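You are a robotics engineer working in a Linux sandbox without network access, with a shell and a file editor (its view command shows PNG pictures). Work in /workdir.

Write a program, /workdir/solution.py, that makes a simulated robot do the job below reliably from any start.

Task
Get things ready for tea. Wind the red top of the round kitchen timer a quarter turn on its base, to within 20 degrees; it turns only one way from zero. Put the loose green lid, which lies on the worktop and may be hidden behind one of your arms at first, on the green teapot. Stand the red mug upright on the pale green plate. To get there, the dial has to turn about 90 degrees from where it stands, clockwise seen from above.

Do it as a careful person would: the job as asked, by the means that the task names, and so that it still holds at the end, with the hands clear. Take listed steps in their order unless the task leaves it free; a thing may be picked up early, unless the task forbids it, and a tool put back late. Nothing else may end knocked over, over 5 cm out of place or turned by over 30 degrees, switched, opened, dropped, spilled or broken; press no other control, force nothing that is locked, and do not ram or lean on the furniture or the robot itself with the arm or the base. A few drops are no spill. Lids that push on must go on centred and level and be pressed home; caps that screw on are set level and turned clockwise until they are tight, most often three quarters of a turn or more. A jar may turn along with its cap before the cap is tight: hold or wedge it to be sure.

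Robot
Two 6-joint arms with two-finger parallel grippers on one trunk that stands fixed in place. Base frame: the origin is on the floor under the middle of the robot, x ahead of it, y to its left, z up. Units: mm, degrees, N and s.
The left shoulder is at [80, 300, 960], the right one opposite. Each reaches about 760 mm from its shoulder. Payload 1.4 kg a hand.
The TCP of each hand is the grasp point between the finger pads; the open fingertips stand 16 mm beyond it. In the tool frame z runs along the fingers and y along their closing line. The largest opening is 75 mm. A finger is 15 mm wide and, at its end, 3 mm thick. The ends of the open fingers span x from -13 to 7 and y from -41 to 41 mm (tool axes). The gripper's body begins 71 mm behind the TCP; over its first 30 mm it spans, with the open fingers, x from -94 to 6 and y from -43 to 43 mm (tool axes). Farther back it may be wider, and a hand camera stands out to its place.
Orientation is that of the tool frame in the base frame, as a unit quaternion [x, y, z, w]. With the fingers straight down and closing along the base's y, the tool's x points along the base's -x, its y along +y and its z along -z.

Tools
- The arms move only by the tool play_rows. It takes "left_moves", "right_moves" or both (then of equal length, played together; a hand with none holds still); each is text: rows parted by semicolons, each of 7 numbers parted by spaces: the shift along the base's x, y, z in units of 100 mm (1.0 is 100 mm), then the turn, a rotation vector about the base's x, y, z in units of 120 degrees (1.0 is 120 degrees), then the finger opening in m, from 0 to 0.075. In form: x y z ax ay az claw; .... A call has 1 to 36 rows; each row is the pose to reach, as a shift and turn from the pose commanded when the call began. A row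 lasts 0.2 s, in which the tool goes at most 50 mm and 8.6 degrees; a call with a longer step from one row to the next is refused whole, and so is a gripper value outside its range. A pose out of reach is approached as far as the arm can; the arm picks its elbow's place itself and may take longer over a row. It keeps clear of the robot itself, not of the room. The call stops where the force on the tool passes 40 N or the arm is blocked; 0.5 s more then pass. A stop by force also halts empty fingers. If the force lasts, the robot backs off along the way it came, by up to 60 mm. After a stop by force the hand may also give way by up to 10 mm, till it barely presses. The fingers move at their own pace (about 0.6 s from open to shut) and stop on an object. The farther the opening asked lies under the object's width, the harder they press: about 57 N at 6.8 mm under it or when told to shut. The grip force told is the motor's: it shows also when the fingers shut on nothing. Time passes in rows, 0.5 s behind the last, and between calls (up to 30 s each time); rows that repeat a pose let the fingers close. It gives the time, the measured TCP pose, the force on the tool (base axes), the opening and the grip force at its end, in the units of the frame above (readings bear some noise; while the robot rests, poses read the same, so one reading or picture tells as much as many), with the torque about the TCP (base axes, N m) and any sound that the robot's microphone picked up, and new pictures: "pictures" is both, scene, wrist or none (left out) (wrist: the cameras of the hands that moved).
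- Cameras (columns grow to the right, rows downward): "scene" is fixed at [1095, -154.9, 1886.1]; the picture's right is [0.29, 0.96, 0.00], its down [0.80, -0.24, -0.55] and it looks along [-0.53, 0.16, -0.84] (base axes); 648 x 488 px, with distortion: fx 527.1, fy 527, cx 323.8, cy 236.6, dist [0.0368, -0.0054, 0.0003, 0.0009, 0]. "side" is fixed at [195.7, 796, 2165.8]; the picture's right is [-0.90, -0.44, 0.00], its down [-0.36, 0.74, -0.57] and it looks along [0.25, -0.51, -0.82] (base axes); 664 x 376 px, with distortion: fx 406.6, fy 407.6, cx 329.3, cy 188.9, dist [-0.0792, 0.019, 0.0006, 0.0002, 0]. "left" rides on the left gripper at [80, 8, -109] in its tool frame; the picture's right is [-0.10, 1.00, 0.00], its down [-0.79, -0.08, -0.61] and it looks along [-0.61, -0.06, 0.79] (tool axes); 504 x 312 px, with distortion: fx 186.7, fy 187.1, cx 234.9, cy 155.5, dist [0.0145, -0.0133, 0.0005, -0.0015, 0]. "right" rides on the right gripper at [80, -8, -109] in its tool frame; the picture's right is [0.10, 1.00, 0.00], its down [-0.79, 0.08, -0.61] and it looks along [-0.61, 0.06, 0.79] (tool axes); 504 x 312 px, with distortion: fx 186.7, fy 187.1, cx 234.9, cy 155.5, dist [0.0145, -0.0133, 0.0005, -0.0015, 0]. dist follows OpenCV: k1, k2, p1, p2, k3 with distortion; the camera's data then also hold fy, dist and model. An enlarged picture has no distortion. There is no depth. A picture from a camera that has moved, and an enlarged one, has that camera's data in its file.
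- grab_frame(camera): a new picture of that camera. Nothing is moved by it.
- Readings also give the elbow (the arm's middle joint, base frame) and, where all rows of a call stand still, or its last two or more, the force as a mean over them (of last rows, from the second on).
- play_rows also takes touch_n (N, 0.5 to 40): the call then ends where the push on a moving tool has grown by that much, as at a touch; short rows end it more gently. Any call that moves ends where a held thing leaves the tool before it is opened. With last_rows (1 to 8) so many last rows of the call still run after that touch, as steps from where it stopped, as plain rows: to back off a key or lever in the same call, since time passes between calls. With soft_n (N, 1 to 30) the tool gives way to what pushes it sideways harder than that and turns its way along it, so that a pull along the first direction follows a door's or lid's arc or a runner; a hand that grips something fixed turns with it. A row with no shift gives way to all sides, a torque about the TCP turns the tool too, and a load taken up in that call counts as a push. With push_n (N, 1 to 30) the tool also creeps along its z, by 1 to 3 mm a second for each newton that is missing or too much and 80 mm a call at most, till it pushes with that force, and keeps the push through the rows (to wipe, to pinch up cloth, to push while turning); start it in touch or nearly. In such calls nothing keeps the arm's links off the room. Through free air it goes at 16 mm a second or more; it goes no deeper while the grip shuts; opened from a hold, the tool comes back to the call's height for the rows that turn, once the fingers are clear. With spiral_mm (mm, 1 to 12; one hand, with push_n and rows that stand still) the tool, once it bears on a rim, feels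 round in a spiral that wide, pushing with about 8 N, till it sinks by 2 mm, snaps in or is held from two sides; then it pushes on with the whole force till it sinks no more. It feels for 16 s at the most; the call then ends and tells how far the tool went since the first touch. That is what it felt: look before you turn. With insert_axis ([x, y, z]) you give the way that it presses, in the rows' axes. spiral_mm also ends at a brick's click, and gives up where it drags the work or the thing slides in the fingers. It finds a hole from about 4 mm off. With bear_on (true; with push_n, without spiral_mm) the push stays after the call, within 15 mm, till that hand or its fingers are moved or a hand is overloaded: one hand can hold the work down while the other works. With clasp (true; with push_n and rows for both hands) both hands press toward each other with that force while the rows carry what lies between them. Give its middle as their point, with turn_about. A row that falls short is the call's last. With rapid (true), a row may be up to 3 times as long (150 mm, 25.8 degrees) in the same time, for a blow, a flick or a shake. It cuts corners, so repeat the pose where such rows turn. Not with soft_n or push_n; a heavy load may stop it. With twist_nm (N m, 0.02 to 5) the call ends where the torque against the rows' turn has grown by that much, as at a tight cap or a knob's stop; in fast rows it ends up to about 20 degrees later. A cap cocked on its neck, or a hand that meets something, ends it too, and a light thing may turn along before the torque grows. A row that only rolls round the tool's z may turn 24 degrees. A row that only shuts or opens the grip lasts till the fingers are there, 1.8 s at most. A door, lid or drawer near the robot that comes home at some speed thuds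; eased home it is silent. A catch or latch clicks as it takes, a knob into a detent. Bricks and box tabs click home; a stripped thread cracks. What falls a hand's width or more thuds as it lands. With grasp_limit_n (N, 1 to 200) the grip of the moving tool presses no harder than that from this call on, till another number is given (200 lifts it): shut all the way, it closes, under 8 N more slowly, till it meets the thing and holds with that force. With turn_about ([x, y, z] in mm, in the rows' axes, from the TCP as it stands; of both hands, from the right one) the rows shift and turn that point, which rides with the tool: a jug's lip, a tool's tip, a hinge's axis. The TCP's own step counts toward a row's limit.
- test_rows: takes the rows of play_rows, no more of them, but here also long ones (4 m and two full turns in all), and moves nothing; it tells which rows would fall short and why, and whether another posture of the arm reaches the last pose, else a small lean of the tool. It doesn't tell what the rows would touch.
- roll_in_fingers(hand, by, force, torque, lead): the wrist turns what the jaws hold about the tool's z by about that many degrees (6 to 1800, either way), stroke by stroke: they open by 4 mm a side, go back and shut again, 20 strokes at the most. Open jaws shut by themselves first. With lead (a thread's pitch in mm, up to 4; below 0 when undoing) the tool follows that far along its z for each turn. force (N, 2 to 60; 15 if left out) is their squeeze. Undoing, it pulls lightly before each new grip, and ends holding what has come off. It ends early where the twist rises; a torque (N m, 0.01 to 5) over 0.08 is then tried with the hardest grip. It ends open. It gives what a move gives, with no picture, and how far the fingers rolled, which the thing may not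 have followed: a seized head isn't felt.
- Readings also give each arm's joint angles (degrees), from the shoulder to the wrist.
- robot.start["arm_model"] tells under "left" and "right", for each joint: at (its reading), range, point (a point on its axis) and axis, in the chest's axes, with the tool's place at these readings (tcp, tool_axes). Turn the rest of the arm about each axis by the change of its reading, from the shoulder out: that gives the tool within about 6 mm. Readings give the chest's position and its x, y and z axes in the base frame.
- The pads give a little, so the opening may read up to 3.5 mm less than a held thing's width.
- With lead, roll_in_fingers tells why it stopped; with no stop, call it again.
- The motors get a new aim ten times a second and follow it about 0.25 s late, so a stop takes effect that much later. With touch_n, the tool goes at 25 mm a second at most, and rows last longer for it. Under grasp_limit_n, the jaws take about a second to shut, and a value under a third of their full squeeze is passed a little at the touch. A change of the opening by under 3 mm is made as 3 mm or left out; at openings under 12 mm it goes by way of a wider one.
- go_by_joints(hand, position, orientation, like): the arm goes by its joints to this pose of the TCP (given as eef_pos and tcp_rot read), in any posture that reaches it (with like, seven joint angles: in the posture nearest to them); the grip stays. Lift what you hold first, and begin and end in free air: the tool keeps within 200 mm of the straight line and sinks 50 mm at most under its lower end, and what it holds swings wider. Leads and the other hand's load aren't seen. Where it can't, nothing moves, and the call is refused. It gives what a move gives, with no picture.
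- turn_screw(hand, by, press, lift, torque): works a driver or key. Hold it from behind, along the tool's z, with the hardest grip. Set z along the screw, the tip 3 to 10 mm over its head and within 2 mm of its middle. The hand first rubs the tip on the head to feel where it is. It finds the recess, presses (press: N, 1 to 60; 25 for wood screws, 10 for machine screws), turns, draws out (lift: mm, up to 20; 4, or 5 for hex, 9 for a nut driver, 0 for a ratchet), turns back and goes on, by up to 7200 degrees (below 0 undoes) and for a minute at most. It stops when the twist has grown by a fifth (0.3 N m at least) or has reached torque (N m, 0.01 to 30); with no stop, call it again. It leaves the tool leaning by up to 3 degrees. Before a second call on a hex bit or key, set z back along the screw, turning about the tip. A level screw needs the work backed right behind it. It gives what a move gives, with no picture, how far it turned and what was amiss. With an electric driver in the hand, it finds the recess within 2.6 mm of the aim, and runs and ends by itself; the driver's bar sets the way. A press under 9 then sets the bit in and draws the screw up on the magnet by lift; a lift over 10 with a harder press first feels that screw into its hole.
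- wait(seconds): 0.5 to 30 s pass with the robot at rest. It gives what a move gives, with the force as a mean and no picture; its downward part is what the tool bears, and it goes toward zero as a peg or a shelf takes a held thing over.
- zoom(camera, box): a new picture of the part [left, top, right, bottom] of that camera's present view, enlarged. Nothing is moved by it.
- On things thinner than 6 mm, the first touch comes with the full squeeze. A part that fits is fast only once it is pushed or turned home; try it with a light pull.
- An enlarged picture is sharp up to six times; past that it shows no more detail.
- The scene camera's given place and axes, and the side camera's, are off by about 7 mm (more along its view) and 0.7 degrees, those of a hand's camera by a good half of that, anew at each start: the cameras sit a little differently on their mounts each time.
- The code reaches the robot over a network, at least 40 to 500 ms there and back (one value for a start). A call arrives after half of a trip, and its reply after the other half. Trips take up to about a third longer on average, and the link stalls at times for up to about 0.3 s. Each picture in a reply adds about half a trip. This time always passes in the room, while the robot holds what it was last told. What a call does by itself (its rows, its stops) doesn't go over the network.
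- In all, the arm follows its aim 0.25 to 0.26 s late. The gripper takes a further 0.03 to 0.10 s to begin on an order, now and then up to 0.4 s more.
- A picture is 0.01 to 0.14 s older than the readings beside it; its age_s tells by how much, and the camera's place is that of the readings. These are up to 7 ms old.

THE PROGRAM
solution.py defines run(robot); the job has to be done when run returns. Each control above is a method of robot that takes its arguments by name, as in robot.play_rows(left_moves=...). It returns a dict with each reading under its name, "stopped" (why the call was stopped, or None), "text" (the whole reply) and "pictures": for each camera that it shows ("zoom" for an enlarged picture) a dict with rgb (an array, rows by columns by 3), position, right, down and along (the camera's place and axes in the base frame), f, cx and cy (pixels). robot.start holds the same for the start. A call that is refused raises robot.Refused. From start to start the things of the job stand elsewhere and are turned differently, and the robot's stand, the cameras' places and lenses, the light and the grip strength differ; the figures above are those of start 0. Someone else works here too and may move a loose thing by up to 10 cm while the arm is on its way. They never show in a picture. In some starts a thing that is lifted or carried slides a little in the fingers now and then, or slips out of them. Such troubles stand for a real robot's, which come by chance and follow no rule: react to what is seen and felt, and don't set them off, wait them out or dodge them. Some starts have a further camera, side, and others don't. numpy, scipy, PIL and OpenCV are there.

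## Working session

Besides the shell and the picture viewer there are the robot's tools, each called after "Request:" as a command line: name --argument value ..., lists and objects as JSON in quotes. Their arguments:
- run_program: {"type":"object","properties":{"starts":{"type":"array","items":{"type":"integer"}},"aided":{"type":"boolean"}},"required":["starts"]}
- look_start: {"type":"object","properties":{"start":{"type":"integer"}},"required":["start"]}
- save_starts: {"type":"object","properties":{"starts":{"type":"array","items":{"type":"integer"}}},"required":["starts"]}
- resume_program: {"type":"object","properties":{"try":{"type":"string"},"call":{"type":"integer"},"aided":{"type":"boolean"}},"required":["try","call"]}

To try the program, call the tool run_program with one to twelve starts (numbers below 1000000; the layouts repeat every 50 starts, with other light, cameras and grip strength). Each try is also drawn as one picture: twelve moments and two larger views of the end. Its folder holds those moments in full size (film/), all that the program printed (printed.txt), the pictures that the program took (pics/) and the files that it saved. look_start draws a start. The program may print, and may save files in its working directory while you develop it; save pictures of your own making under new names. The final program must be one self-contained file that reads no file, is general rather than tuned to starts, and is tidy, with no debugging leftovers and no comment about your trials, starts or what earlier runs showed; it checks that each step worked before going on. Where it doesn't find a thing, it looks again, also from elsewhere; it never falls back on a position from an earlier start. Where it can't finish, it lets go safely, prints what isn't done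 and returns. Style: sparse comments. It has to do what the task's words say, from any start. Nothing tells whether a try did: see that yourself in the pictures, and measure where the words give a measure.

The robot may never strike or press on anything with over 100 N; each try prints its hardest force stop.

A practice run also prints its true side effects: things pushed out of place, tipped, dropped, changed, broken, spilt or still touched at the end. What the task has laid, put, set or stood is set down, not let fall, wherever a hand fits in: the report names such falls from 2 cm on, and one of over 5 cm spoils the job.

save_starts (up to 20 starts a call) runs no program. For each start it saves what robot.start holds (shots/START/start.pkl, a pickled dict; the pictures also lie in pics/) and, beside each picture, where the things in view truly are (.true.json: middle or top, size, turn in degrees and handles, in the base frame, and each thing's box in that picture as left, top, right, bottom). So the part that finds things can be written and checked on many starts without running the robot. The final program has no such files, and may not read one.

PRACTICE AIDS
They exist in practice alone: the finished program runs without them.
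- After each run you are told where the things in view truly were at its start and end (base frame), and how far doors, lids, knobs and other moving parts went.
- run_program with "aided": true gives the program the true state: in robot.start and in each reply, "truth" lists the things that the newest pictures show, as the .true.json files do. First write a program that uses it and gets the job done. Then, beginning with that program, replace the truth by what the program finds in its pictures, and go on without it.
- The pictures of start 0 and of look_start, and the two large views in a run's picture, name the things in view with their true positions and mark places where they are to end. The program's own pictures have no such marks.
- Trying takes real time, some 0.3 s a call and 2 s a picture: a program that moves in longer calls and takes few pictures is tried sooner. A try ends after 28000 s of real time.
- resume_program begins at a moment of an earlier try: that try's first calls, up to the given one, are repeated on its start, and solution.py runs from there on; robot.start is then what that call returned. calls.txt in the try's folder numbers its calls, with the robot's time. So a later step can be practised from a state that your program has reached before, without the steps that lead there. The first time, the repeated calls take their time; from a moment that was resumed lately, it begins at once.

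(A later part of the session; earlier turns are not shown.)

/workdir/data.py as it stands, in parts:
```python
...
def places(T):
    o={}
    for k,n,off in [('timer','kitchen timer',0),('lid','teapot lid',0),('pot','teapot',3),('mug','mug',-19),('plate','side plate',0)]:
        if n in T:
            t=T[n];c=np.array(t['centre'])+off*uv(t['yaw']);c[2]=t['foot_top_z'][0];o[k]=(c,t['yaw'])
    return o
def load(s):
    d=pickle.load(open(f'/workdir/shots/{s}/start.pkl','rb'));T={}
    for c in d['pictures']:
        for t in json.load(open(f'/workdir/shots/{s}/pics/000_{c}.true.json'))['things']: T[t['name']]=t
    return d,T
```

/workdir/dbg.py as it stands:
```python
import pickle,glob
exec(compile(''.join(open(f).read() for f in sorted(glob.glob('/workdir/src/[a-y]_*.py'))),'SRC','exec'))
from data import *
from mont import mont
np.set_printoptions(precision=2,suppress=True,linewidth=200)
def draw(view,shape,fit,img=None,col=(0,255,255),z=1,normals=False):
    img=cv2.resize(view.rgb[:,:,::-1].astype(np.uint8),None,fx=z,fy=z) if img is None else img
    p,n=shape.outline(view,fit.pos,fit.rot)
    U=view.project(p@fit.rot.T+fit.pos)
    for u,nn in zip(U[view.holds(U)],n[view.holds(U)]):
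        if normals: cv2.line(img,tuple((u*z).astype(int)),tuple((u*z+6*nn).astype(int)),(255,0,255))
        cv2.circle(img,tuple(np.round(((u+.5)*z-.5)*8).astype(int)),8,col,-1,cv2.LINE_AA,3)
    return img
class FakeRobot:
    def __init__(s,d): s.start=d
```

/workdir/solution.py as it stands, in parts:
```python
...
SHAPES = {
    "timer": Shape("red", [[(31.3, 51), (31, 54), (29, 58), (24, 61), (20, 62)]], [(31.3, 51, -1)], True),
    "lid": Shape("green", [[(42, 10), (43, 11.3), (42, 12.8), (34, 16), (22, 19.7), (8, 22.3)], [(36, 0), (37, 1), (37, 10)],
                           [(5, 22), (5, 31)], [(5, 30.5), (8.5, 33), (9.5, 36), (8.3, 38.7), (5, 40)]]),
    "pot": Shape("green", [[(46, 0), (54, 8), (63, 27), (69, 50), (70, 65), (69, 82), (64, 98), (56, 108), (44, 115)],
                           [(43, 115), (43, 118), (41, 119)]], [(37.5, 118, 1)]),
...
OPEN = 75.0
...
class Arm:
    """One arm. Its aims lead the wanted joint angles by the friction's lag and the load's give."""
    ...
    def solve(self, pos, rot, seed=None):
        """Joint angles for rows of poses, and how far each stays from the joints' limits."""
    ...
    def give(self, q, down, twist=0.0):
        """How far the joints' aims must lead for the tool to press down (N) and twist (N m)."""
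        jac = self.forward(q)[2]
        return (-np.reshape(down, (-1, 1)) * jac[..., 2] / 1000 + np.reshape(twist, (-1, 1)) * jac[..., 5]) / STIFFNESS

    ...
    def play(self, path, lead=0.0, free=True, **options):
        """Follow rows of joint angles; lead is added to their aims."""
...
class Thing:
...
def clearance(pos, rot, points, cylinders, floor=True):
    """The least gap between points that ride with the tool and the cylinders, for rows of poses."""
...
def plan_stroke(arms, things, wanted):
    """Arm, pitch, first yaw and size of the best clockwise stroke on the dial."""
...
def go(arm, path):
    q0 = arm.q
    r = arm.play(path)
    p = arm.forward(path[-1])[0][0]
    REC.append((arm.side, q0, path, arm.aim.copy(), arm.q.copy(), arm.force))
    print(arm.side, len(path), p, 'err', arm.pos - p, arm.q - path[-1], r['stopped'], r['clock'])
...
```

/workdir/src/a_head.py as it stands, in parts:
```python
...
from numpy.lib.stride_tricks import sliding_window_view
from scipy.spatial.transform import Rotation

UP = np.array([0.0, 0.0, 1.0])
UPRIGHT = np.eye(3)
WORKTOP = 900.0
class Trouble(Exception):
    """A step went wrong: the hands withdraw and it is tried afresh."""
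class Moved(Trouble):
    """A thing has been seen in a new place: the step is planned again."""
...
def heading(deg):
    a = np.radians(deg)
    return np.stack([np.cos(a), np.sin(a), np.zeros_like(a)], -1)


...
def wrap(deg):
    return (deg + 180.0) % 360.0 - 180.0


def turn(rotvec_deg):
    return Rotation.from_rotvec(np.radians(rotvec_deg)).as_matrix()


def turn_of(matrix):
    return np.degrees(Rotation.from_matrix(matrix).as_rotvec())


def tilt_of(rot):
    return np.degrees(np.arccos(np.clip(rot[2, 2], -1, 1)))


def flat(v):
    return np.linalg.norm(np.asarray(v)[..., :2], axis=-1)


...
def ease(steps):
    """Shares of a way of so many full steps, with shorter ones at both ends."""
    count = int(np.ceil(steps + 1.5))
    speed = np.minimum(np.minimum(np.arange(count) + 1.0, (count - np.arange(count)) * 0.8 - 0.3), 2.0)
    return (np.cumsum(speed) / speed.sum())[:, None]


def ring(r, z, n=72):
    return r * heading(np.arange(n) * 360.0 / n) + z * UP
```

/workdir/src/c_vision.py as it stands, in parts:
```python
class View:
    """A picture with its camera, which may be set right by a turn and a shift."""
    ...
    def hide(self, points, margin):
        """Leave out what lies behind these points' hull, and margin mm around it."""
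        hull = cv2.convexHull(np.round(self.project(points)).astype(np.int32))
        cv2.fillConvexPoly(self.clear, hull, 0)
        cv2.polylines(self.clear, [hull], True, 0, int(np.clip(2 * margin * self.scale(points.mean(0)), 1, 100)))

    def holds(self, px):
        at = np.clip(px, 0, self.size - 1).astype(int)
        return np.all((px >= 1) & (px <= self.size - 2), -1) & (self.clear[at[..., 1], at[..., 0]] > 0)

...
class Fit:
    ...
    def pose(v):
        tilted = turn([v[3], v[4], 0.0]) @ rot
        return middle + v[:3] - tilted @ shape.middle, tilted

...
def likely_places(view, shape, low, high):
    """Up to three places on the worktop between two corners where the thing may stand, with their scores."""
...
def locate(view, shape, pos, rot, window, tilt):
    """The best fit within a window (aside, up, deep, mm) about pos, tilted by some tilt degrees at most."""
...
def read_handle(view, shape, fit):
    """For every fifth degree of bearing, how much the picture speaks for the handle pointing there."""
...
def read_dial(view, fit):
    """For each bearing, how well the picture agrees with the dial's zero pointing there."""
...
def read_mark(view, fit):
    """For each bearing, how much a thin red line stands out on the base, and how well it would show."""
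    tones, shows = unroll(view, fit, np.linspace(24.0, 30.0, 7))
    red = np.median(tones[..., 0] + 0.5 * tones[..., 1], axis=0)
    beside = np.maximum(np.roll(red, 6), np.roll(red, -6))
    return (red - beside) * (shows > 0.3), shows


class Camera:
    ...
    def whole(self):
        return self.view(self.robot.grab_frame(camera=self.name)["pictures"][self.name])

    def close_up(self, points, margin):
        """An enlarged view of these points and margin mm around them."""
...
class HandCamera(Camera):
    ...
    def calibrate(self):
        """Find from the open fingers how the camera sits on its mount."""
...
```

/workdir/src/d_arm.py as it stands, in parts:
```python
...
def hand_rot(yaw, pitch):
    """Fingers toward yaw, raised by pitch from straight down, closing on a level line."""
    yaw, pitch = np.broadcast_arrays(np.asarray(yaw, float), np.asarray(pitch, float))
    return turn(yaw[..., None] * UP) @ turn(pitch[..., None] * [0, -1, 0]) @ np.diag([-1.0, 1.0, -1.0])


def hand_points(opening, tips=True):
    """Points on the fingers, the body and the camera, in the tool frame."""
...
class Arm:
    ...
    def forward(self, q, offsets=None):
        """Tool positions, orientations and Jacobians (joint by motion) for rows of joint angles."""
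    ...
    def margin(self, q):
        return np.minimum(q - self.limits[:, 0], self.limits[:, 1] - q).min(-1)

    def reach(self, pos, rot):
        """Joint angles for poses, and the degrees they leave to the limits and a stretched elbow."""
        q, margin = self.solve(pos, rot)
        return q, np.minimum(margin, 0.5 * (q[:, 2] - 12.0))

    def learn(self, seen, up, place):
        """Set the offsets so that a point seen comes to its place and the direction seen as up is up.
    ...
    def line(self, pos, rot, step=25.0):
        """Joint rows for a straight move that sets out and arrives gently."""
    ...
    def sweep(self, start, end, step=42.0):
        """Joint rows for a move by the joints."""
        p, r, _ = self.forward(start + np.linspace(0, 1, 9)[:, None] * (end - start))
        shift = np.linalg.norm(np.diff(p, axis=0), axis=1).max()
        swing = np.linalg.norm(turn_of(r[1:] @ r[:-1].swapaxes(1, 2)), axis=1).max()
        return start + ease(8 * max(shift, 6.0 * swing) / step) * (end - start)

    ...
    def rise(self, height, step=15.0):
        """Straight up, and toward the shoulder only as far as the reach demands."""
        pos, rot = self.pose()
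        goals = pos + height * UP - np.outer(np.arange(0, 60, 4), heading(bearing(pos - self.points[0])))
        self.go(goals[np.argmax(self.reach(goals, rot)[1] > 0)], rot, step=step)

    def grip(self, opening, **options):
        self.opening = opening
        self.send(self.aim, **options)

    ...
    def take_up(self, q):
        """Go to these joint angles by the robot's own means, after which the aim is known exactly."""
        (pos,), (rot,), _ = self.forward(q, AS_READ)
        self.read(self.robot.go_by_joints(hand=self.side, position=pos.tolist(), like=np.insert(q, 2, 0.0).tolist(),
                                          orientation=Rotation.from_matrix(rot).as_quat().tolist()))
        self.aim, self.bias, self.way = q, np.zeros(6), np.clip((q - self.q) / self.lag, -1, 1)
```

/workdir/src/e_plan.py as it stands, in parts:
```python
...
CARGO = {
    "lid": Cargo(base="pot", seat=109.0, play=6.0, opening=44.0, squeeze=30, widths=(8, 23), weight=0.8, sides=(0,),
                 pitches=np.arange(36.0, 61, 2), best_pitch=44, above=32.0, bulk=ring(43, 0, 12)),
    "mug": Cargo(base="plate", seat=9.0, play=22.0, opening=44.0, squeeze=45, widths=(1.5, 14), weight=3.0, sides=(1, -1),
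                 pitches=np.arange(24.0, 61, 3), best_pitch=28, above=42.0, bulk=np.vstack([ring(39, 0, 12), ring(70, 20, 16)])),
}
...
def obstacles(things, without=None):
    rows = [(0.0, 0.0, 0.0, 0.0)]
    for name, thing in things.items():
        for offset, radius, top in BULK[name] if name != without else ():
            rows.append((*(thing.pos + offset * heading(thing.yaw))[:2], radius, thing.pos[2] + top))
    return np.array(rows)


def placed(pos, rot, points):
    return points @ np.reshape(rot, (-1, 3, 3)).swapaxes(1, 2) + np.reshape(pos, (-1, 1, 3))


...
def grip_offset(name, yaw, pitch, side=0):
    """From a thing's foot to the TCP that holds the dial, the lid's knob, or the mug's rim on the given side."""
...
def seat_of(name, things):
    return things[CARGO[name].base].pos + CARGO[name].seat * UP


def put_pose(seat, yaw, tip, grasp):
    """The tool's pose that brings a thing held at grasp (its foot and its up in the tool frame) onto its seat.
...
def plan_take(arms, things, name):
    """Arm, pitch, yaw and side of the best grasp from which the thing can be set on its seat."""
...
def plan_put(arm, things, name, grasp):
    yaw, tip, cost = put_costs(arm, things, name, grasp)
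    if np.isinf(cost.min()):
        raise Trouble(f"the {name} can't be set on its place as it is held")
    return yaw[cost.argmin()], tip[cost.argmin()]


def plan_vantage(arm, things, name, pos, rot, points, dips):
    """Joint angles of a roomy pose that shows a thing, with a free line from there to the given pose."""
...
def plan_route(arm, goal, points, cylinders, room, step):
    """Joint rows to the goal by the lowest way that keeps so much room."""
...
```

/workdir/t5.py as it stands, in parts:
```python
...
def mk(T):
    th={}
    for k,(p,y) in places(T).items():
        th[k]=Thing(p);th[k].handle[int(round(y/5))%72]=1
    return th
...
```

```bash
cd /workdir && cat > t15.py <<'E'
from t5 import *
for s in range(40):
    d,T=load(s);th=mk(T);o=[]
    for h in ('left','right'):
        A=Arm(FakeRobot(d),h);p,R=A.pose();cyl=obstacles(th)
        def cl(path):
            P,Rr,_=A.forward(path);at=placed(P,Rr,hand_points(OPEN));a=np.linalg.norm(at[:,:,None,:2]-cyl[:,:2],axis=-1)-cyl[:,2];b=at[:,:,None,2]-cyl[:,3]
            return np.where((a>0)&(b>0),np.hypot(a,b),np.maximum(a,b)).min()
        q0=A.q;c0=cl(q0);p1=A.line(np.array([p[0]-30,p[1],max(p[2]+10,1000)]),R);c1=cl(p1);A.q=p1[-1]
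        qp=A.reach(np.array([np.clip(p[0]-30,300,350),A.points[0][1],1120]),hand_rot(0,55))[0][0];c2=cl(A.sweep(A.q,qp))
        o.append('%s %4.0f %4.0f %4.0f m%3.0f'%(h[0],c0,c1,c2,A.margin(p1).min())+(str(q0.round())+str(R.round(1).tolist()) if s==16 else ''))
    print(s,*o,qp.round())
E
python t15.py
```

```text
0 l   77   84  173 m  4 r   73   75  124 m  5 [ -0. -30. 109.  46.  90.  -0.]
1 l   36   39  113 m  8 r   26   29   92 m  8 [  0. -39. 112.  52.  90.   0.]
2 l   64   71  140 m  5 r  136  142  193 m  5 [ -0. -30. 109.  46.  90.  -0.]
3 l   45   55  143 m  5 r   52   55  121 m  8 [  0. -39. 112.  52.  90.   0.]
4 l   75   77  134 m  8 r   15   18   93 m  5 [  0. -30. 109.  46.  90.   0.]
5 l   13   17  109 m  6 r   57   58  111 m  5 [ -0. -30. 109.  46.  90.   0.]
6 l   50   59  120 m  6 r   95   97  142 m  5 [ -0. -30. 109.  46.  90.  -0.]
7 l   50   54  118 m  5 r   80   82  126 m  5 [  0. -30. 109.  46.  90.   0.]
8 l   55   57  124 m  5 r  118  120  151 m  5 [  0. -30. 109.  46.  90.   0.]
9 l   49   58  146 m  6 r   61   63  127 m  8 [ -0. -39. 112.  52.  90.  -0.]
10 l   55   63  148 m  5 r   50   52  110 m  5 [ -0. -30. 109.  46.  90.  -0.]
11 l   49   51  116 m  5 r   24   26   72 m  5 [  0. -30. 109.  46.  90.   0.]
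12 l   91   93  149 m  8 r   90   92  141 m  6 [  0. -30. 109.  46.  90.   0.]
13 l   57   65  130 m  5 r  122  124  164 m  5 [ -0. -30. 109.  46.  90.  -0.]
14 l   42   47  125 m  5 r   80   82  132 m  5 [  0. -30. 109.  46.  90.   0.]
15 l   47   56  105 m  5 r   50   52  104 m  5 [ -0. -30. 109.  46.  90.  -0.]Traceback (most recent call last):
  File "/workdir/t15.py", line 9, in <module>
    q0=A.q;c0=cl(q0);p1=A.line(np.array([p[0]-30,p[1],max(p[2]+10,1000)]),R);c1=cl(p1);A.q=p1[-1]
                        ~~~~~~^^^^^^^^^^^^^^^^^^^^^^^^^^^^^^^^^^^^^^^^^^^^^^
  File "SRC", line 577, in line
dbg.Trouble: a pose is out of reach
```

```bash
cd /workdir && sed -i 's/p1=A.line(np.array(\[p\[0\]-30,p\[1\],max(p\[2\]+10,1000)\]),R)/p1=A.line(np.array([p[0]-30,p[1],max(p[2]+10,1000)]),turn(-15*R[:,1])@R)/' t15.py && python t15.py | sed -n '1,6p;16,40p'
```

```text
0 l   77   87  180 m 21 r   73   77  133 m 21 [ -0. -30. 109.  46.  90.  -0.]
1 l   36   40  115 m 20 r   26   31  101 m 20 [  0. -39. 112.  52.  90.   0.]
2 l   64   74  151 m 23 r  136  144  217 m 22 [ -0. -30. 109.  46.  90.  -0.]
3 l   45   57  145 m 22 r   52   57  143 m 20 [  0. -39. 112.  52.  90.   0.]
4 l   75   79  155 m 20 r   15   19  110 m 22 [  0. -30. 109.  46.  90.   0.]
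5 l   13   19  111 m 23 r   57   59  127 m 22 [ -0. -30. 109.  46.  90.   0.]
15 l   47   58  119 m 22 r   50   54  132 m 22 [ -0. -30. 109.  46.  90.  -0.]
16 l  103  107  131 m  6[-0.  5. 87. 85. 90. -0.][[-1.0, 0.0, 0.1], [0.0, 1.0, 0.0], [-0.1, 0.0, -1.0]] r  170  179  117 m  2[-36.   1.  91.  88.  90. -36.][[-1.0, 0.0, -0.0], [0.0, 1.0, -0.0], [0.0, -0.0, -1.0]] [ -0. -39. 112.  52.  90.  -0.]
17 l   63   74  169 m 22 r  149  151  196 m 22 [ -0. -30. 109.  46.  90.  -0.]
18 l   58   62  151 m 22 r   43   47  125 m 21 [ -0. -30. 109.  46.  90.   0.]
19 l   10   18  109 m 23 r   28   31  111 m 23 [  0. -30. 109.  46.  90.   0.]
20 l   53   64  158 m 22 r   53   57  131 m 22 [  0. -30. 109.  46.  90.   0.]
21 l   72   76  172 m 22 r  128  136  196 m 23 [ -0. -30. 109.  46.  90.  -0.]
22 l   80   88  165 m 20 r  135  139  215 m 20 [  0. -39. 112.  52.  90.  -0.]
23 l   75   84  168 m 22 r  112  117  184 m 23 [ -0. -30. 109.  46.  90.  -0.]
24 l   95  101  180 m 19 r   77   81  147 m 22 [ -0. -30. 109.  46.  90.   0.]
25 l   39   52  139 m 22 r   45   48  103 m 22 [  0. -30. 109.  46.  90.   0.]
26 l   41   45  127 m 22 r    5    9  102 m 23 [  0. -30. 109.  46.  90.   0.]
27 l   96  104  181 m 23 r  107  111  184 m 22 [ -0. -30. 109.  46.  90.  -0.]
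28 l   80   90  145 m 21 r   12   17   96 m 23 [ -0. -30. 109.  46.  90.  -0.]
29 l   22   26  120 m 22 r   -3    1   83 m 23 [ -0. -30. 109.  46.  90.  -0.]
30 l   14   18  106 m 23 r   62   67  142 m 23 [  0. -30. 109.  46.  90.  -0.]
31 l  102  105  181 m 22 r  135  139  203 m 23 [ -0. -30. 109.  46.  90.  -0.]
32 l   31   34   90 m 22 r   57   61  133 m 21 [  0. -30. 109.  46.  90.   0.]
33 l   65   76  169 m 19 r   11   15   98 m 23 [  0. -30. 109.  46.  90.   0.]
34 l   48   60  154 m 23 r   80   84  157 m 23 [ -0. -30. 109.  46.  90.   0.]
35 l   39   42  126 m 23 r   94   94  141 m 22 [  0. -30. 109.  46.  90.  -0.]
36 l   75   85  176 m 22 r   54   59  135 m 23 [ -0. -30. 109.  46.  90.  -0.]
37 l   38   41  127 m 22 r   57   61  131 m 23 [  0. -30. 109.  46.  90.   0.]
38 l   54   58  145 m 22 r   64   66  133 m 22 [  0. -30. 109.  46.  90.   0.]
39 l   61   65  151 m 22 r   80   84  148 m 21 [  0. -30. 109.  46.  90.  -0.]
```

```bash
cd /workdir && cat > src/f_job.py <<'E'


RUN_DOWN = 0.103  # degrees a second
WIND_TO, WOUND_ENOUGH, STILL_WOUND = 97.0, 89.0, 76.0
SEARCHED = (380.0, -640.0), (800.0, 680.0)


class Dial:
    """How far the timer is wound, by the numbers on its top and the red mark on its base."""

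    def __init__(self):
        self.zero, self.wound, self.stroke, self.clock = np.zeros(360), 0.0, 0.0, None

    def now(self, clock):
        return max(self.wound - RUN_DOWN * (clock - self.clock), 0.0) if self.clock else 0.0

    def read(self, sights, clock):
        """Take in views with their fits. Since the last ones, the top may have turned by up to one stroke."""
        def widened(evidence):
            return gaussian_filter1d(maximum_filter1d(evidence, 5, mode="wrap"), 1.5, mode="wrap")

        numbers = sum(widened(np.maximum(read_dial(*sight), 0.0) ** 2) for sight in sights)
        mark = np.max([read_mark(*sight) for sight in sights], 0)
        if not self.wound + self.stroke:
            self.zero += numbers + widened(0.5 * (mark > 0.25))
        else:
            turns = np.arange(int(self.now(clock) - self.wound) - 5, int(self.stroke) + 8)
            turned = max(turns, key=lambda t: (np.roll(self.zero, -t) + numbers).max())
            self.zero = np.roll(self.zero, -turned) + numbers
            slips = np.arange(-8, max(turned, 0) + 10)
            shown = mark[(self.zero.argmax() + int(self.wound) + turned - slips) % 360]
            self.wound = max(self.wound + turned - (slips[shown.argmax()] if shown.max() > 0.25 else 0), 0.0)
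        self.stroke, self.clock = 0.0, clock


class Job:
    def __init__(self, robot):
        self.robot, self.scene, self.dial = robot, Camera(robot, "scene"), Dial()
        self.arms = [Arm(robot, side) for side in ("left", "right")]
        self.things, self.held, self.working = {}, None, None

    def clock(self):
        return max(arm.clock for arm in self.arms)

    # Finding and measuring

    def confirm(self, camera, name, place):
        """The thing, if an enlarged picture shows it standing near this place."""
        shape = SHAPES[name]
        view = camera.close_up(shape.points + place, 60 if len(shape.handle) else 30)
        fit = locate(view, shape, place, UPRIGHT, (15, 0, 15), 0.01 if camera is self.scene else 4)
        if fit.support < shape.enough or fit.score < 0.3 or abs(fit.pos[2] - WORKTOP) > 60:
            return None
        ray = fit.pos + shape.middle - view.eye
        thing = Thing(np.r_[(fit.pos + ray * (WORKTOP - fit.pos[2]) / ray[2])[:2], WORKTOP])
        if len(shape.handle):
            thing.handle += read_handle(view, shape, fit)
        return thing

    def survey(self, camera):
        """Look for the things that are missing, and follow those that have moved. Tells whether any has."""
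        view, moved = camera.whole(), False
        for name, shape in SHAPES.items():
            old = self.things.get(name)
            if self.held and self.held.name == name or old and (camera is not self.scene or not old.on_worktop):
                continue
            for place, score in likely_places(view, shape, *((old.seen[:2] - 125, old.seen[:2] + 125) if old else SEARCHED)):
                if old and (flat(place - old.seen) < 12 + shape.radius / 20 or score < 0.35):
                    break
                thing = self.confirm(camera, name, place)
                if thing and old and flat(thing.pos - old.seen) < 10:
                    break
                if thing:
                    self.things[name], moved = thing, moved or bool(old)
                    break
        return moved

    def find(self, *names):
        """Make sure that these things are known: if need be the hands' cameras search the worktop."""
        for arm, yaw in itertools.product(self.arms[::1 if "mug" in names else -1], (0.0, 40.0, -40.0)):
            if all(name in self.things for name in names):
                return
            if self.held:
                break
            self.use(arm)
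            self.travel(arm, arm.reach(arm.points[0] * [1, 1, 0] + 370 * heading(yaw) + 1110 * UP, hand_rot(yaw, 28))[0][0])
            self.survey(self.scene)
            self.survey(arm.camera)
        for name in names:
            if name not in self.things:
                raise Trouble(f"the {name} can't be found")

    def sight(self, arm, name, pos, rot=UPRIGHT, window=(36, 27, 36), tilt=4.0, behind=None):
        """An enlarged view of a thing from the hand, and its fit there or None."""
        shape = SHAPES[name]
        view = arm.camera.close_up(shape.points @ rot.T + pos, min(window[0], 26) if window[0] < 60 else 200)
        for part in SHAPES[behind[0]].parts if behind else ():
            view.hide(part @ behind[2].T + behind[1], 5.0)
        fit = locate(view, shape, pos, rot, window, tilt)
        return view, fit if fit.support >= shape.enough and fit.score > 0.25 else None

    def look(self, arm, name, behind=None):
        """Measure a thing from the hand, and bring the arm's pose into line with it."""
        thing, shape = self.things[name], SHAPES[name]
        behind = (self.held.name, *self.held.pose()) if self.held else behind
        view, fit = self.sight(arm, name, thing.pos, behind=behind)
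        if fit is None:
            view, fit = self.sight(arm, name, thing.pos, window=(120, 20, 120), behind=behind)
        if fit is None:
            del self.things[name]
            raise Trouble(f"the {name} isn't where it was")
        yaw = thing.yaw
        if len(shape.handle):
            thing.handle += read_handle(view, shape, fit)
        off = arm.learn(fit.pos + fit.rot @ shape.middle, fit.rot[:, 2], thing.pos + shape.middle)
        if off is not None:
            thing.pos = thing.pos + off
        if off is not None or abs(wrap(thing.yaw - yaw)) > 25:
            raise Moved(f"the {name} keeps moving")
        return view, fit

    def check_hold(self):
        """Measure how the thing sits in the fingers."""
        held, (low, high) = self.held, CARGO[self.held.name].widths
        if not low < held.arm.width < high:
            raise Trouble(f"the {held.name} has left the fingers")
        fit = self.sight(held.arm, held.name, *held.pose(), window=(9, 12, 12), tilt=8.0)[1]
        if fit:
            held.set(fit.pos, fit.rot)

    # Moving

    def bulk(self, arm):
        """Points on the hand and on what it holds."""
        points = hand_points(arm.opening)
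        return np.vstack([points, CARGO[self.held.name].bulk @ self.held.rot.T + self.held.pos]) if self.held else points

    def travel(self, arm, goal):
        room, step = (24.0, 26.0) if self.held else (40.0, 42.0)
        arm.play(plan_route(arm, goal, self.bulk(arm), obstacles(self.things), room, step))

    def park(self, arm):
        self.travel(arm, arm.reach(np.array([300.0, arm.points[0][1], 1115.0]), hand_rot(0, 55))[0][0])

    def use(self, arm):
        """Only one arm at a time is over the worktop."""
        if self.working not in (None, arm):
            self.park(self.working)
        self.working = arm

    def hover(self, arm, name, pos, rot):
        """Come to a pose near a thing by way of a roomy one, from which all is looked at once more."""
        self.use(arm)
        self.travel(arm, plan_vantage(arm, self.things, name, pos, rot, self.bulk(arm), [0] if self.held else [0, 8, 16]))
        if self.survey(self.scene):
            raise Moved("things keep moving")
        return self.look(arm, name)

    def home_in(self, arm, name, pos, rot, above):
        """Bring the open fingers down around a thing. Returns the views of it on the way."""
        sights = [self.hover(arm, name, pos + above * UP, rot)]
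        arm.go(pos + above * UP, rot)
        sights.append(self.look(arm, name))
        arm.go(pos + (above - 8) * UP, rot, within=4.0)
        arm.go(pos + 8 * UP, rot, step=10.0)
        for _ in range(4):
            arm.go(pos, rot, within=2.5)
            sights.append(self.look(arm, name))
            if np.linalg.norm(arm.pose()[0] - pos) < 3.2:
                break
        return sights

    def withdraw(self):
        """Take the working hand up from where it is, and let go unless it still carries something."""
        arm = self.working
        if self.held and not CARGO[self.held.name].widths[0] < arm.width < CARGO[self.held.name].widths[1]:
            self.held, arm.load = None, 0.0
        if not self.held and not arm.opening:
            arm.grip(OPEN if arm.width > 30 else 44.0)
        pos, rot = arm.pose()
        if clearance(pos, rot, self.bulk(arm), obstacles(self.things))[0] < 25:
            arm.rise(45.0)

    # The steps

    def wind_timer(self):
        for _ in range(10):
            wound = self.dial.now(self.clock())
            if wound >= WOUND_ENOUGH:
                return
            self.find("timer")
            arm, pitch, yaw, size = plan_stroke(self.arms, self.things, WIND_TO - wound)
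            pos = self.things["timer"].pos + grip_offset("timer", yaw, pitch)
            if arm.opening != OPEN:
                arm.grip(OPEN)
            self.dial.read(self.home_in(arm, "timer", pos, hand_rot(yaw, pitch), 34.0) + self.dial_from_afar(), self.clock())
            size = min(size, WIND_TO - self.dial.wound)
            if size > 3:
                self.stroke(arm, yaw, pitch, size)
            arm.rise(36.0)
            self.dial.read([self.look(arm, "timer")] + self.dial_from_afar(), self.clock())
        raise Trouble("the dial doesn't follow the fingers")

    def dial_from_afar(self):
        shape, place = SHAPES["timer"], self.things["timer"].seen
        view = self.scene.close_up(np.vstack([shape.points, ring(31, 0)]) + place, 14)
        fit = locate(view, shape, place, UPRIGHT, (15, 0, 15), 0.01)
        return [(view, fit)] if fit.support > 0.5 else []

    def stroke(self, arm, yaw, pitch, size):
        """Turn the dial clockwise, bearing down on it so that the base stays."""
        arm.grip(0.0, grasp_limit_n=20)
        if not 54 < arm.width < 66:
            raise Trouble("the fingers missed the dial")
        share = np.r_[np.zeros(6), ease(size / 2.5)[:, 0], np.ones(5)]
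        press = np.r_[np.linspace(0, 1, 7)[1:], np.ones(len(share) - 10), np.linspace(1, 0, 5)[1:]]
        pos, rot = arm.pose()
        path, margin = arm.solve(pos, turn(np.outer(share, -size * UP)) @ rot, arm.q)
        if margin.min() < 0:
            raise Trouble("the stroke is out of reach")
        self.dial.stroke = size
        arm.play(path, arm.give(path, 10.0 * press, -0.05 * press), free=False)
        arm.grip(OPEN)

    def take(self, name):
        cargo, thing = CARGO[name], self.things[name]
        arm, pitch, yaw, side = plan_take(self.arms, self.things, name)
        arm.grip(cargo.opening)
        self.home_in(arm, name, thing.pos + grip_offset(name, yaw, pitch, side), hand_rot(yaw, pitch), cargo.above)
        arm.grip(0.0, grasp_limit_n=cargo.squeeze)
        if not cargo.widths[0] < arm.width < cargo.widths[1]:
            raise Trouble(f"the fingers missed the {name}")
        self.held, arm.load = Held(name, arm, self.things.pop(name).pos), cargo.weight
        arm.rise(30.0, step=10.0)
        self.check_hold()

    def put(self):
        """Set what is held on its seat, let go and rise."""
        held, arm, cargo = self.held, self.held.arm, CARGO[self.held.name]
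        seat, (yaw, tip) = seat_of(held.name, self.things), plan_put(arm, self.things, held.name, held.grasp())

        def over(height):
            return put_pose(seat + height * UP, yaw, tip, held.grasp())

        self.hover(arm, cargo.base, *over(24.0))
        self.check_hold()
        arm.go(*over(24.0), step=15.0)
        for height in (17.0, 16.0, 15.0, 15.0):
            self.check_hold()
            self.look(arm, cargo.base)
            if flat(held.pose()[0] - seat) < cargo.play / 4 and height < 17:
                break
            arm.go(*over(height), within=2.5)
        arm.go(*over(5.0), step=5.0)
        for height in (-3.0, -8.0):
            arm.go(*over(height), step=5.0, free=False)
            self.check_hold()
            self.look(arm, cargo.base)
            if held.pose()[0][2] < seat[2] + 3 + 0.7 * tip:
                break
        else:
            raise Trouble(f"the {held.name} doesn't come down on the {cargo.base}")
        self.let_go(seat)

    def let_go(self, place):
        held, arm = self.held, self.held.arm
        arm.load = 0.0
        arm.go(*arm.pose(), free=False)
        arm.grip(CARGO[held.name].opening)
        self.things[held.name], self.held = Thing(place), None
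        arm.rise(CARGO[held.name].above)

    def move_onto(self, name):
        cargo = CARGO[name]
        if not self.held:
            self.find(name, cargo.base)
            self.take(name)
        self.find(cargo.base)
        self.put()
        arm, seat = self.working, seat_of(name, self.things)
        self.look(arm, cargo.base, behind=(name, seat, UPRIGHT))
        fit = self.sight(arm, name, seat, window=(24, 15, 24), tilt=6.0)[1]
        if not fit or flat(fit.pos - seat) > cargo.play or abs(fit.pos[2] - seat[2]) > 5 or tilt_of(fit.rot) > 6:
            raise Trouble(f"the {name} doesn't sit right on the {cargo.base}")

    def prepare(self):
        """Lift both hands clear of the worktop and out of the scene camera's way."""
        for arm in self.arms:
            pos, rot = arm.pose()
            arm.go(np.array([pos[0] - 30, pos[1], max(pos[2] + 10, WORKTOP + 100)]), turn(-15 * rot[:, 1]) @ rot)
            arm.take_up(arm.reach(np.array([300.0, arm.points[0][1], 1115.0]), hand_rot(0, 55))[0][0])
            arm.camera.calibrate()
        self.survey(self.scene)

    def attempt(self, step, *args):
        """Try a step till it is done. Returns None, or what is wrong."""
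        wrong, failures = None, 0.0
        while failures < 4:
            try:
                if wrong:
                    self.recover(wrong)
                return step(*args)
            except (Trouble, self.robot.Refused) as trouble:
                wrong, failures = trouble, failures + (0.4 if isinstance(trouble, Moved) else 1)
        return wrong

    def recover(self, trouble):
        if self.working:
            self.withdraw()
            if not isinstance(trouble, Moved) and not self.held:
                self.park(self.working)
        if not isinstance(trouble, Moved):
            self.survey(self.scene)


class Held:
    """A thing in a hand's fingers, with its pose in the tool frame."""

    def __init__(self, name, arm, origin):
        self.name, self.arm, self.origin = name, arm, origin
        self.set(origin, UPRIGHT)

    def set(self, pos, rot):
        tool_pos, tool_rot = self.arm.pose()
        self.pos, self.rot = (pos - tool_pos) @ tool_rot, tool_rot.T @ rot

    def pose(self):
        tool_pos, tool_rot = self.arm.pose()
        return tool_pos + tool_rot @ self.pos, tool_rot @ self.rot

    def grasp(self):
        return self.pos, self.rot[:, 2]


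def run(robot):
    job = Job(robot)
    job.prepare()
    for words, *step in [("the timer is not wound", job.wind_timer), ("the lid is not on the teapot", job.move_onto, "lid"),
                         ("the mug is not on the plate", job.move_onto, "mug")]:
        wrong = job.attempt(*step)
        if wrong:
            print(f"Not done: {words}: {wrong}")
    job.use(None)
E
python - <<'E'
s=open('/workdir/src/a_head.py').read().replace('from scipy.spatial','from scipy.ndimage import gaussian_filter1d, maximum_filter1d\nfrom scipy.spatial');open('/workdir/src/a_head.py','w').write(s)
s=open('/workdir/src/c_vision.py').read().replace('''    """For each bearing, how much a thin red line stands out on the base, and how well it would show."""''','''    """For each bearing, how much a thin red line stands out on the base."""''').replace('(shows > 0.3), shows','(shows > 0.3)');open('/workdir/src/c_vision.py','w').write(s)
E
cat > dev_shim.py <<'E'


import pickle, time, traceback
np.set_printoptions(precision=1, suppress=True, linewidth=200)
OUT = open('trace.txt', 'w'); SIGHTS = []; MOVES = []
def say(*a): print(*a, file=OUT, flush=True)
class Logged:
    def __init__(s, robot):
        s.r = robot; s.start = robot.start; s.Refused = robot.Refused; s.n = 0; s.last = robot.start; s.pic = None
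        s.T = {t['name']: t for t in robot.start.get('truth', [])}; s.fresh = set()
    def __getattr__(s, name):
        def call(**k):
            r = getattr(s.r, name)(**k); s.n += 1
            if 'clock' in r: s.last = r
            for p in r.get('pictures', {}).values(): s.pic = p
            for t in r.get('truth', []):
                o = s.T.get(t['name'])
                if o and t['name'] in NAMES.values() and np.linalg.norm(np.subtract(o['centre'], t['centre'])) > 1.5 and not (JOB[0].held and NAMES[JOB[0].held.name] == t['name']):
                    say('      TRUTH moved', t['name'], o['centre'], t['centre'], t.get('yaw'), t.get('tilt'))
                s.T[t['name']] = t
            extra = {a: b for a, b in r.items() if 'sound' in a or 'hear' in a or 'microphone' in a}
            if extra or r.get('stopped'): say('      !!', s.n, name, r.get('stopped'), extra)
            return r
        return call
NAMES = {'timer': 'kitchen timer', 'lid': 'teapot lid', 'pot': 'teapot', 'mug': 'mug', 'plate': 'side plate'}
JOB = []
def truth(name):
    t = JOB[0].robot.T.get(NAMES[name])
    if not t: return np.full(3, np.nan)
    c = np.array(t['centre']) + {'pot': 3, 'mug': -19}.get(name, 0) * heading(t['yaw']); c[2] -= t['size'][2] / 2
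    return c
def tr(name):
    t = JOB[0].robot.T.get(NAMES[name], {}); return f"{truth(name)} yaw {t.get('yaw')} tilt {t.get('tilt')}"
def hook(cls, name):
    def deco(f):
        old = getattr(cls, name) if not isinstance(cls, dict) else cls[name]
        new = lambda *a, **k: f(old, *a, **k)
        if isinstance(cls, dict): cls[name] = new
        else: setattr(cls, name, new)
    return deco
def stamp(): return '%3d %5.1f' % (JOB[0].robot.n, JOB[0].robot.last['clock'])
@hook(Job, '__init__')
def _(old, s, r): JOB.append(s); old(s, r)
@hook(Arm, 'play')
def _(old, s, path, lead=0.0, free=True):
    q0, p0 = s.q, s.pose()[0]; old(s, path, lead, free); p = s.forward(path[-1])[0][0]
    MOVES.append((s.side, q0, path, s.aim.copy(), s.q.copy(), s.way.copy(), s.lag.copy(), s.load, free))
    say(stamp(), '  play', s.side[0], len(path), 'by', p - p0, 'err', s.pose()[0] - p, 'q', s.q.round(), 'F', np.array(JOB[0].robot.last[s.side + '_force']), '' if free else 'contact')
@hook(Arm, 'grip')
def _(old, s, o, **k): old(s, o, **k); say(stamp(), '  grip', o, '->', s.width, JOB[0].robot.last[s.side + '_finger_force'])
@hook(HandCamera, 'calibrate')
def _(old, s): ok = old(s); say(stamp(), 'mount', s.name, ok, s.mount); return ok
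@hook(globals(), 'locate')
def _(old, view, shape, pos, rot, window, tilt):
    fit = old(view, shape, pos, rot, window, tilt); J = JOB[0]; name = next((k for k, v in SHAPES.items() if v is shape), 'fingers')
    SIGHTS.append(dict(n=J.robot.n, name=name, rgb=view.rgb.astype(np.uint8), eye=view.eye, axes=view.axes, f=view.f, centre=view.centre, dist=view.dist, clear=view.clear,
                       args=(pos, rot, window, tilt), fit=(fit.pos, fit.rot, fit.support, fit.score), T=dict(J.robot.T), held=J.held and J.held.name,
                       arm=J.working and (J.working.side, J.working.pose(), J.working.q, J.working.width)))
    say(stamp(), '  see', name, 'far' if tilt < .1 else 'wrist', 'off', fit.pos - pos, 'tilt', turn_of(fit.rot @ rot.T)[:2], 'sup %.2f score %.2f' % (fit.support, fit.score), 'WIDE' if window[0] > 60 else '')
    return fit
@hook(Job, 'confirm')
def _(old, s, camera, name, place):
    t = old(s, camera, name, place)
    say(stamp(), 'confirm', camera.name, name, place, t and (t.pos - truth(name), t.yaw, round(t.handle.max(), 2)), '| true', tr(name)); return t
@hook(Job, 'check_hold')
def _(old, s):
    old(s); h = s.held; b = CARGO[h.name].base
    if b in s.things: say(stamp(), '  hold', h.pos, 'tilt %.1f' % tilt_of(h.pose()[1]), 'to seat', h.pose()[0] - seat_of(h.name, s.things), '| true', truth(h.name) - truth(b) - CARGO[h.name].seat * UP, s.robot.T.get(NAMES[h.name], {}).get('tilt'))
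@hook(Job, 'look')
def _(old, s, arm, name, behind=None):
    r = old(s, arm, name, behind); h = s.held
    if h: say(stamp(), '  look: to seat', h.pose()[0] - seat_of(h.name, s.things), '| true', truth(h.name) - truth(name) - CARGO[h.name].seat * UP, s.robot.T.get(NAMES[h.name], {}).get('tilt'))
    return r
@hook(Dial, 'read')
def _(old, s, sights, clock):
    old(s, sights, clock); T = JOB[0].robot.T
    say(stamp(), 'DIAL', s.wound, 'zero', s.zero.argmax(), 'marks', np.array([read_mark(*x).max() for x in sights]), '| true', T.get('dial', {}).get('now'), 'base', T.get('kitchen timer', {}).get('yaw'))
for _n in ('plan_stroke', 'plan_take', 'plan_put'):
    @hook(globals(), _n)
    def _(old, *a): r = old(*a); say(stamp(), old.__name__, [getattr(v, 'side', None) or round(float(v), 1) for v in r]); return r
@hook(Job, 'recover')
def _(old, s, t): say(stamp(), 'RECOVER', type(t).__name__, t); print('recover', t); old(s, t)
_run = run
def run(robot):
    r = Logged(robot)
    try: _run(r)
    except Exception: say(traceback.format_exc()); raise
    finally:
        say(stamp(), 'END', *[k + ' ' + tr(k) for k in NAMES], r.T.get('dial', {}).get('now'))
        pickle.dump(SIGHTS, open('sights.pkl', 'wb')); pickle.dump(MOVES, open('moves.pkl', 'wb'))
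E
cat > build.sh <<'E'
cd /workdir; if [ "$1" = final ]; then cat src/[a-f]_*.py > solution.py; else cat src/[a-f]_*.py dev_shim.py > solution.py; fi; python -m py_compile solution.py
E
sh build.sh
cat > t16.py <<'E'
from dbg import *
import time
# offline: whole-picture search on the start pictures
for s in range(0,40,3):
    d,T=load(s);v=View(d['pictures']['scene']);P=places(T);t=time.time();o=[]
    for k,sh in SHAPES.items():
        pk=likely_places(v,sh,*SEARCHED);o.append(k+' '+' '.join('%.0f:%.2f'%(flat(p-P[k][0]),c) for p,c in pk))
    print(s,' | '.join(o),'%.1f'%(time.time()-t))
E
python t16.py
```

```text
0 pot 14:0.64 593:0.32 196:0.24 | mug 5:0.55 200:0.46 | plate 6:0.93 632:0.25 | lid 11:0.89 227:0.36 879:0.35 | timer 4:0.88 193:0.54 161:0.29 1.0
3 pot 19:0.51 642:0.29 71:0.28 | mug 7:0.87 290:0.42 | plate 4:0.86 703:0.44 737:0.24 | lid 9:0.87 159:0.44 236:0.42 | timer 3:0.88 261:0.64 228:0.21 1.0
6 pot 31:0.73 105:0.28 639:0.24 | mug 19:0.76 171:0.39 | plate 10:0.95 743:0.28 919:0.22 | lid 41:0.97 189:0.40 145:0.33 | timer 20:0.71 147:0.41 117:0.23 1.0
9 pot 24:0.63 97:0.32 668:0.28 | mug 14:0.71 262:0.39 53:0.22 | plate 15:0.86 744:0.36 845:0.21 | lid 21:0.91 190:0.35 224:0.35 | timer 17:0.72 220:0.58 215:0.43 1.0
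12 pot 4:0.50 73:0.25 | mug 6:0.55 215:0.53 | plate 10:0.76 685:0.28 | lid 16:0.73 247:0.39 151:0.36 | timer 5:0.88 207:0.36 235:0.22 1.1
15 pot 7:0.65 84:0.21 | mug 19:0.86 131:0.56 | plate 27:0.62 529:0.29 565:0.20 | lid 6:0.98 238:0.41 366:0.37 | timer 16:0.82 151:0.54 183:0.26 1.1
18 pot 7:0.65 81:0.27 218:0.24 | mug 12:0.67 281:0.38 | plate 12:0.78 769:0.34 847:0.25 | lid 11:0.82 214:0.40 173:0.35 | timer 8:0.85 264:0.62 1.1
21 pot 19:0.67 84:0.25 206:0.23 | mug 29:0.62 41:0.48 59:0.25 | plate 36:0.89 461:0.25 | lid 18:0.92 261:0.40 398:0.34 | timer 22:0.64 105:0.36 124:0.24 1.0
24 pot 9:0.58 651:0.23 203:0.22 | mug 2:0.56 150:0.44 | plate 9:0.79 711:0.28 833:0.23 | lid 7:0.84 269:0.40 145:0.38 | timer 1:0.96 139:0.63 1.1
27 pot 13:0.35 95:0.31 | mug 21:0.78 104:0.34 21:0.24 | plate 31:0.49 536:0.28 109:0.22 | lid 7:0.85 269:0.45 348:0.38 | timer 21:0.76 94:0.51 116:0.38 1.1
30 pot 6:0.60 | mug 6:0.74 104:0.55 | plate 10:0.71 584:0.29 | lid 4:0.97 216:0.41 347:0.35 | timer 9:0.85 120:0.58 90:0.56 1.1
33 pot 0:0.58 653:0.27 73:0.26 | mug 5:0.80 237:0.35 51:0.22 | plate 5:1.00 696:0.30 819:0.21 | lid 13:0.89 168:0.39 211:0.33 | timer 2:0.86 232:0.58 176:0.41 1.1
36 pot 7:0.65 635:0.29 79:0.26 | mug 4:0.64 155:0.48 | plate 3:0.84 687:0.25 | lid 7:0.93 214:0.42 176:0.33 | timer 6:0.84 157:0.53 147:0.21 1.1
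39 pot 16:0.57 72:0.27 89:0.22 | mug 13:0.69 242:0.49 | plate 17:0.72 756:0.37 850:0.24 | lid 20:0.78 221:0.44 262:0.42 | timer 16:0.80 236:0.48 1.1
```

Request:
run_program --starts '[0]' --aided true

```text
start 0: the program crashed; ended at 213 s after 196 calls; force stops 0; side effects: teapot lid is still touched; picture: runs/013_start0/film.png
truly, at the start (base frame, mm): dial middle [573.0, 76.0, 948.0], turned to 0.0 degrees (shut 0.0, open 355.0); teapot lid middle [663.0, -386.0, 920.0], turned -42.0 degrees; teapot middle [596.0, -163.0, 959.0], turned -17.0 degrees; mug middle [669.0, 229.0, 947.0], turned -91.0 degrees; side plate middle [624.0, 443.0, 910.0], turned -79.0 degrees; kitchen timer middle [573.0, 76.0, 917.0], turned -14.0 degrees; sponge middle [825.0, -207.0, 914.0]
truly, at the end (base frame, mm): dial middle [578.0, 71.0, 948.0], turned to 1.0 degrees (shut 0.0, open 355.0); teapot lid middle [601.0, -164.0, 1030.0], turned -20.0 degrees; teapot middle [596.0, -163.0, 959.0], turned -17.0 degrees; mug middle [669.0, 229.0, 947.0], turned -91.0 degrees; side plate middle [624.0, 443.0, 910.0], turned -79.0 degrees; sponge middle [825.0, -207.0, 914.0]; kitchen timer middle [578.0, 71.0, 917.0], turned -99.0 degrees; cut glass carafe middle [944.0, -77.0, 994.0], turned -82.0 degrees; dish brush middle [910.0, -322.0, 917.0], turned -2.0 degrees
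truly, parts that move: dial turns from 0 (shut) to 355 (open) degrees: 0 at the start, 0 to 12.2 on the way, 1 at the end; spray rocker turns from 12 (shut) to 0 (open) degrees: 0 at the start, 0 to 0 on the way, 0 at the end; spray head slides from 0 (shut) to 150 (open) mm: -0 at the start, -0 to -0 on the way, -0 at the end
recover the timer keeps moving
recover the timer keeps moving
recover the timer keeps moving
recover the timer keeps moving
recover the timer keeps moving
recover the timer keeps moving
recover the timer keeps moving
recover the timer keeps moving
recover the timer keeps moving
recover the timer keeps moving
recover the pot keeps moving
recover a pose is out of reach
recover the pot isn't where it was
recover the pot keeps moving
recover the pot isn't where it was
Not done: the lid is not on the teapot: the pot can't be found
Traceback (most recent call last):
  File "solution.py", line 1261, in run
    try: _run(r)
         ~~~~^^^
  File "solution.py", line 1172, in run
    wrong = job.attempt(*step)
  File "solution.py", line 1134, in attempt
    return step(*args)
  File "solution.py", line 1111, in move_onto
    self.put()
    ~~~~~~~~^^
  File "solution.py", line 1072, in put
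    seat, (yaw, tip) = seat_of(held.name, self.things), plan_put(arm, self.things, held.name, held.grasp())
                       ~~~~~~~^^^^^^^^^^^^^^^^^^^^^^^^
  File "solution.py", line 751, in seat_of
    return things[CARGO[name].base].pos + CARGO[name].seat * UP
           ~~~~~~^^^^^^^^^^^^^^^^^^
KeyError: 'pot'
```

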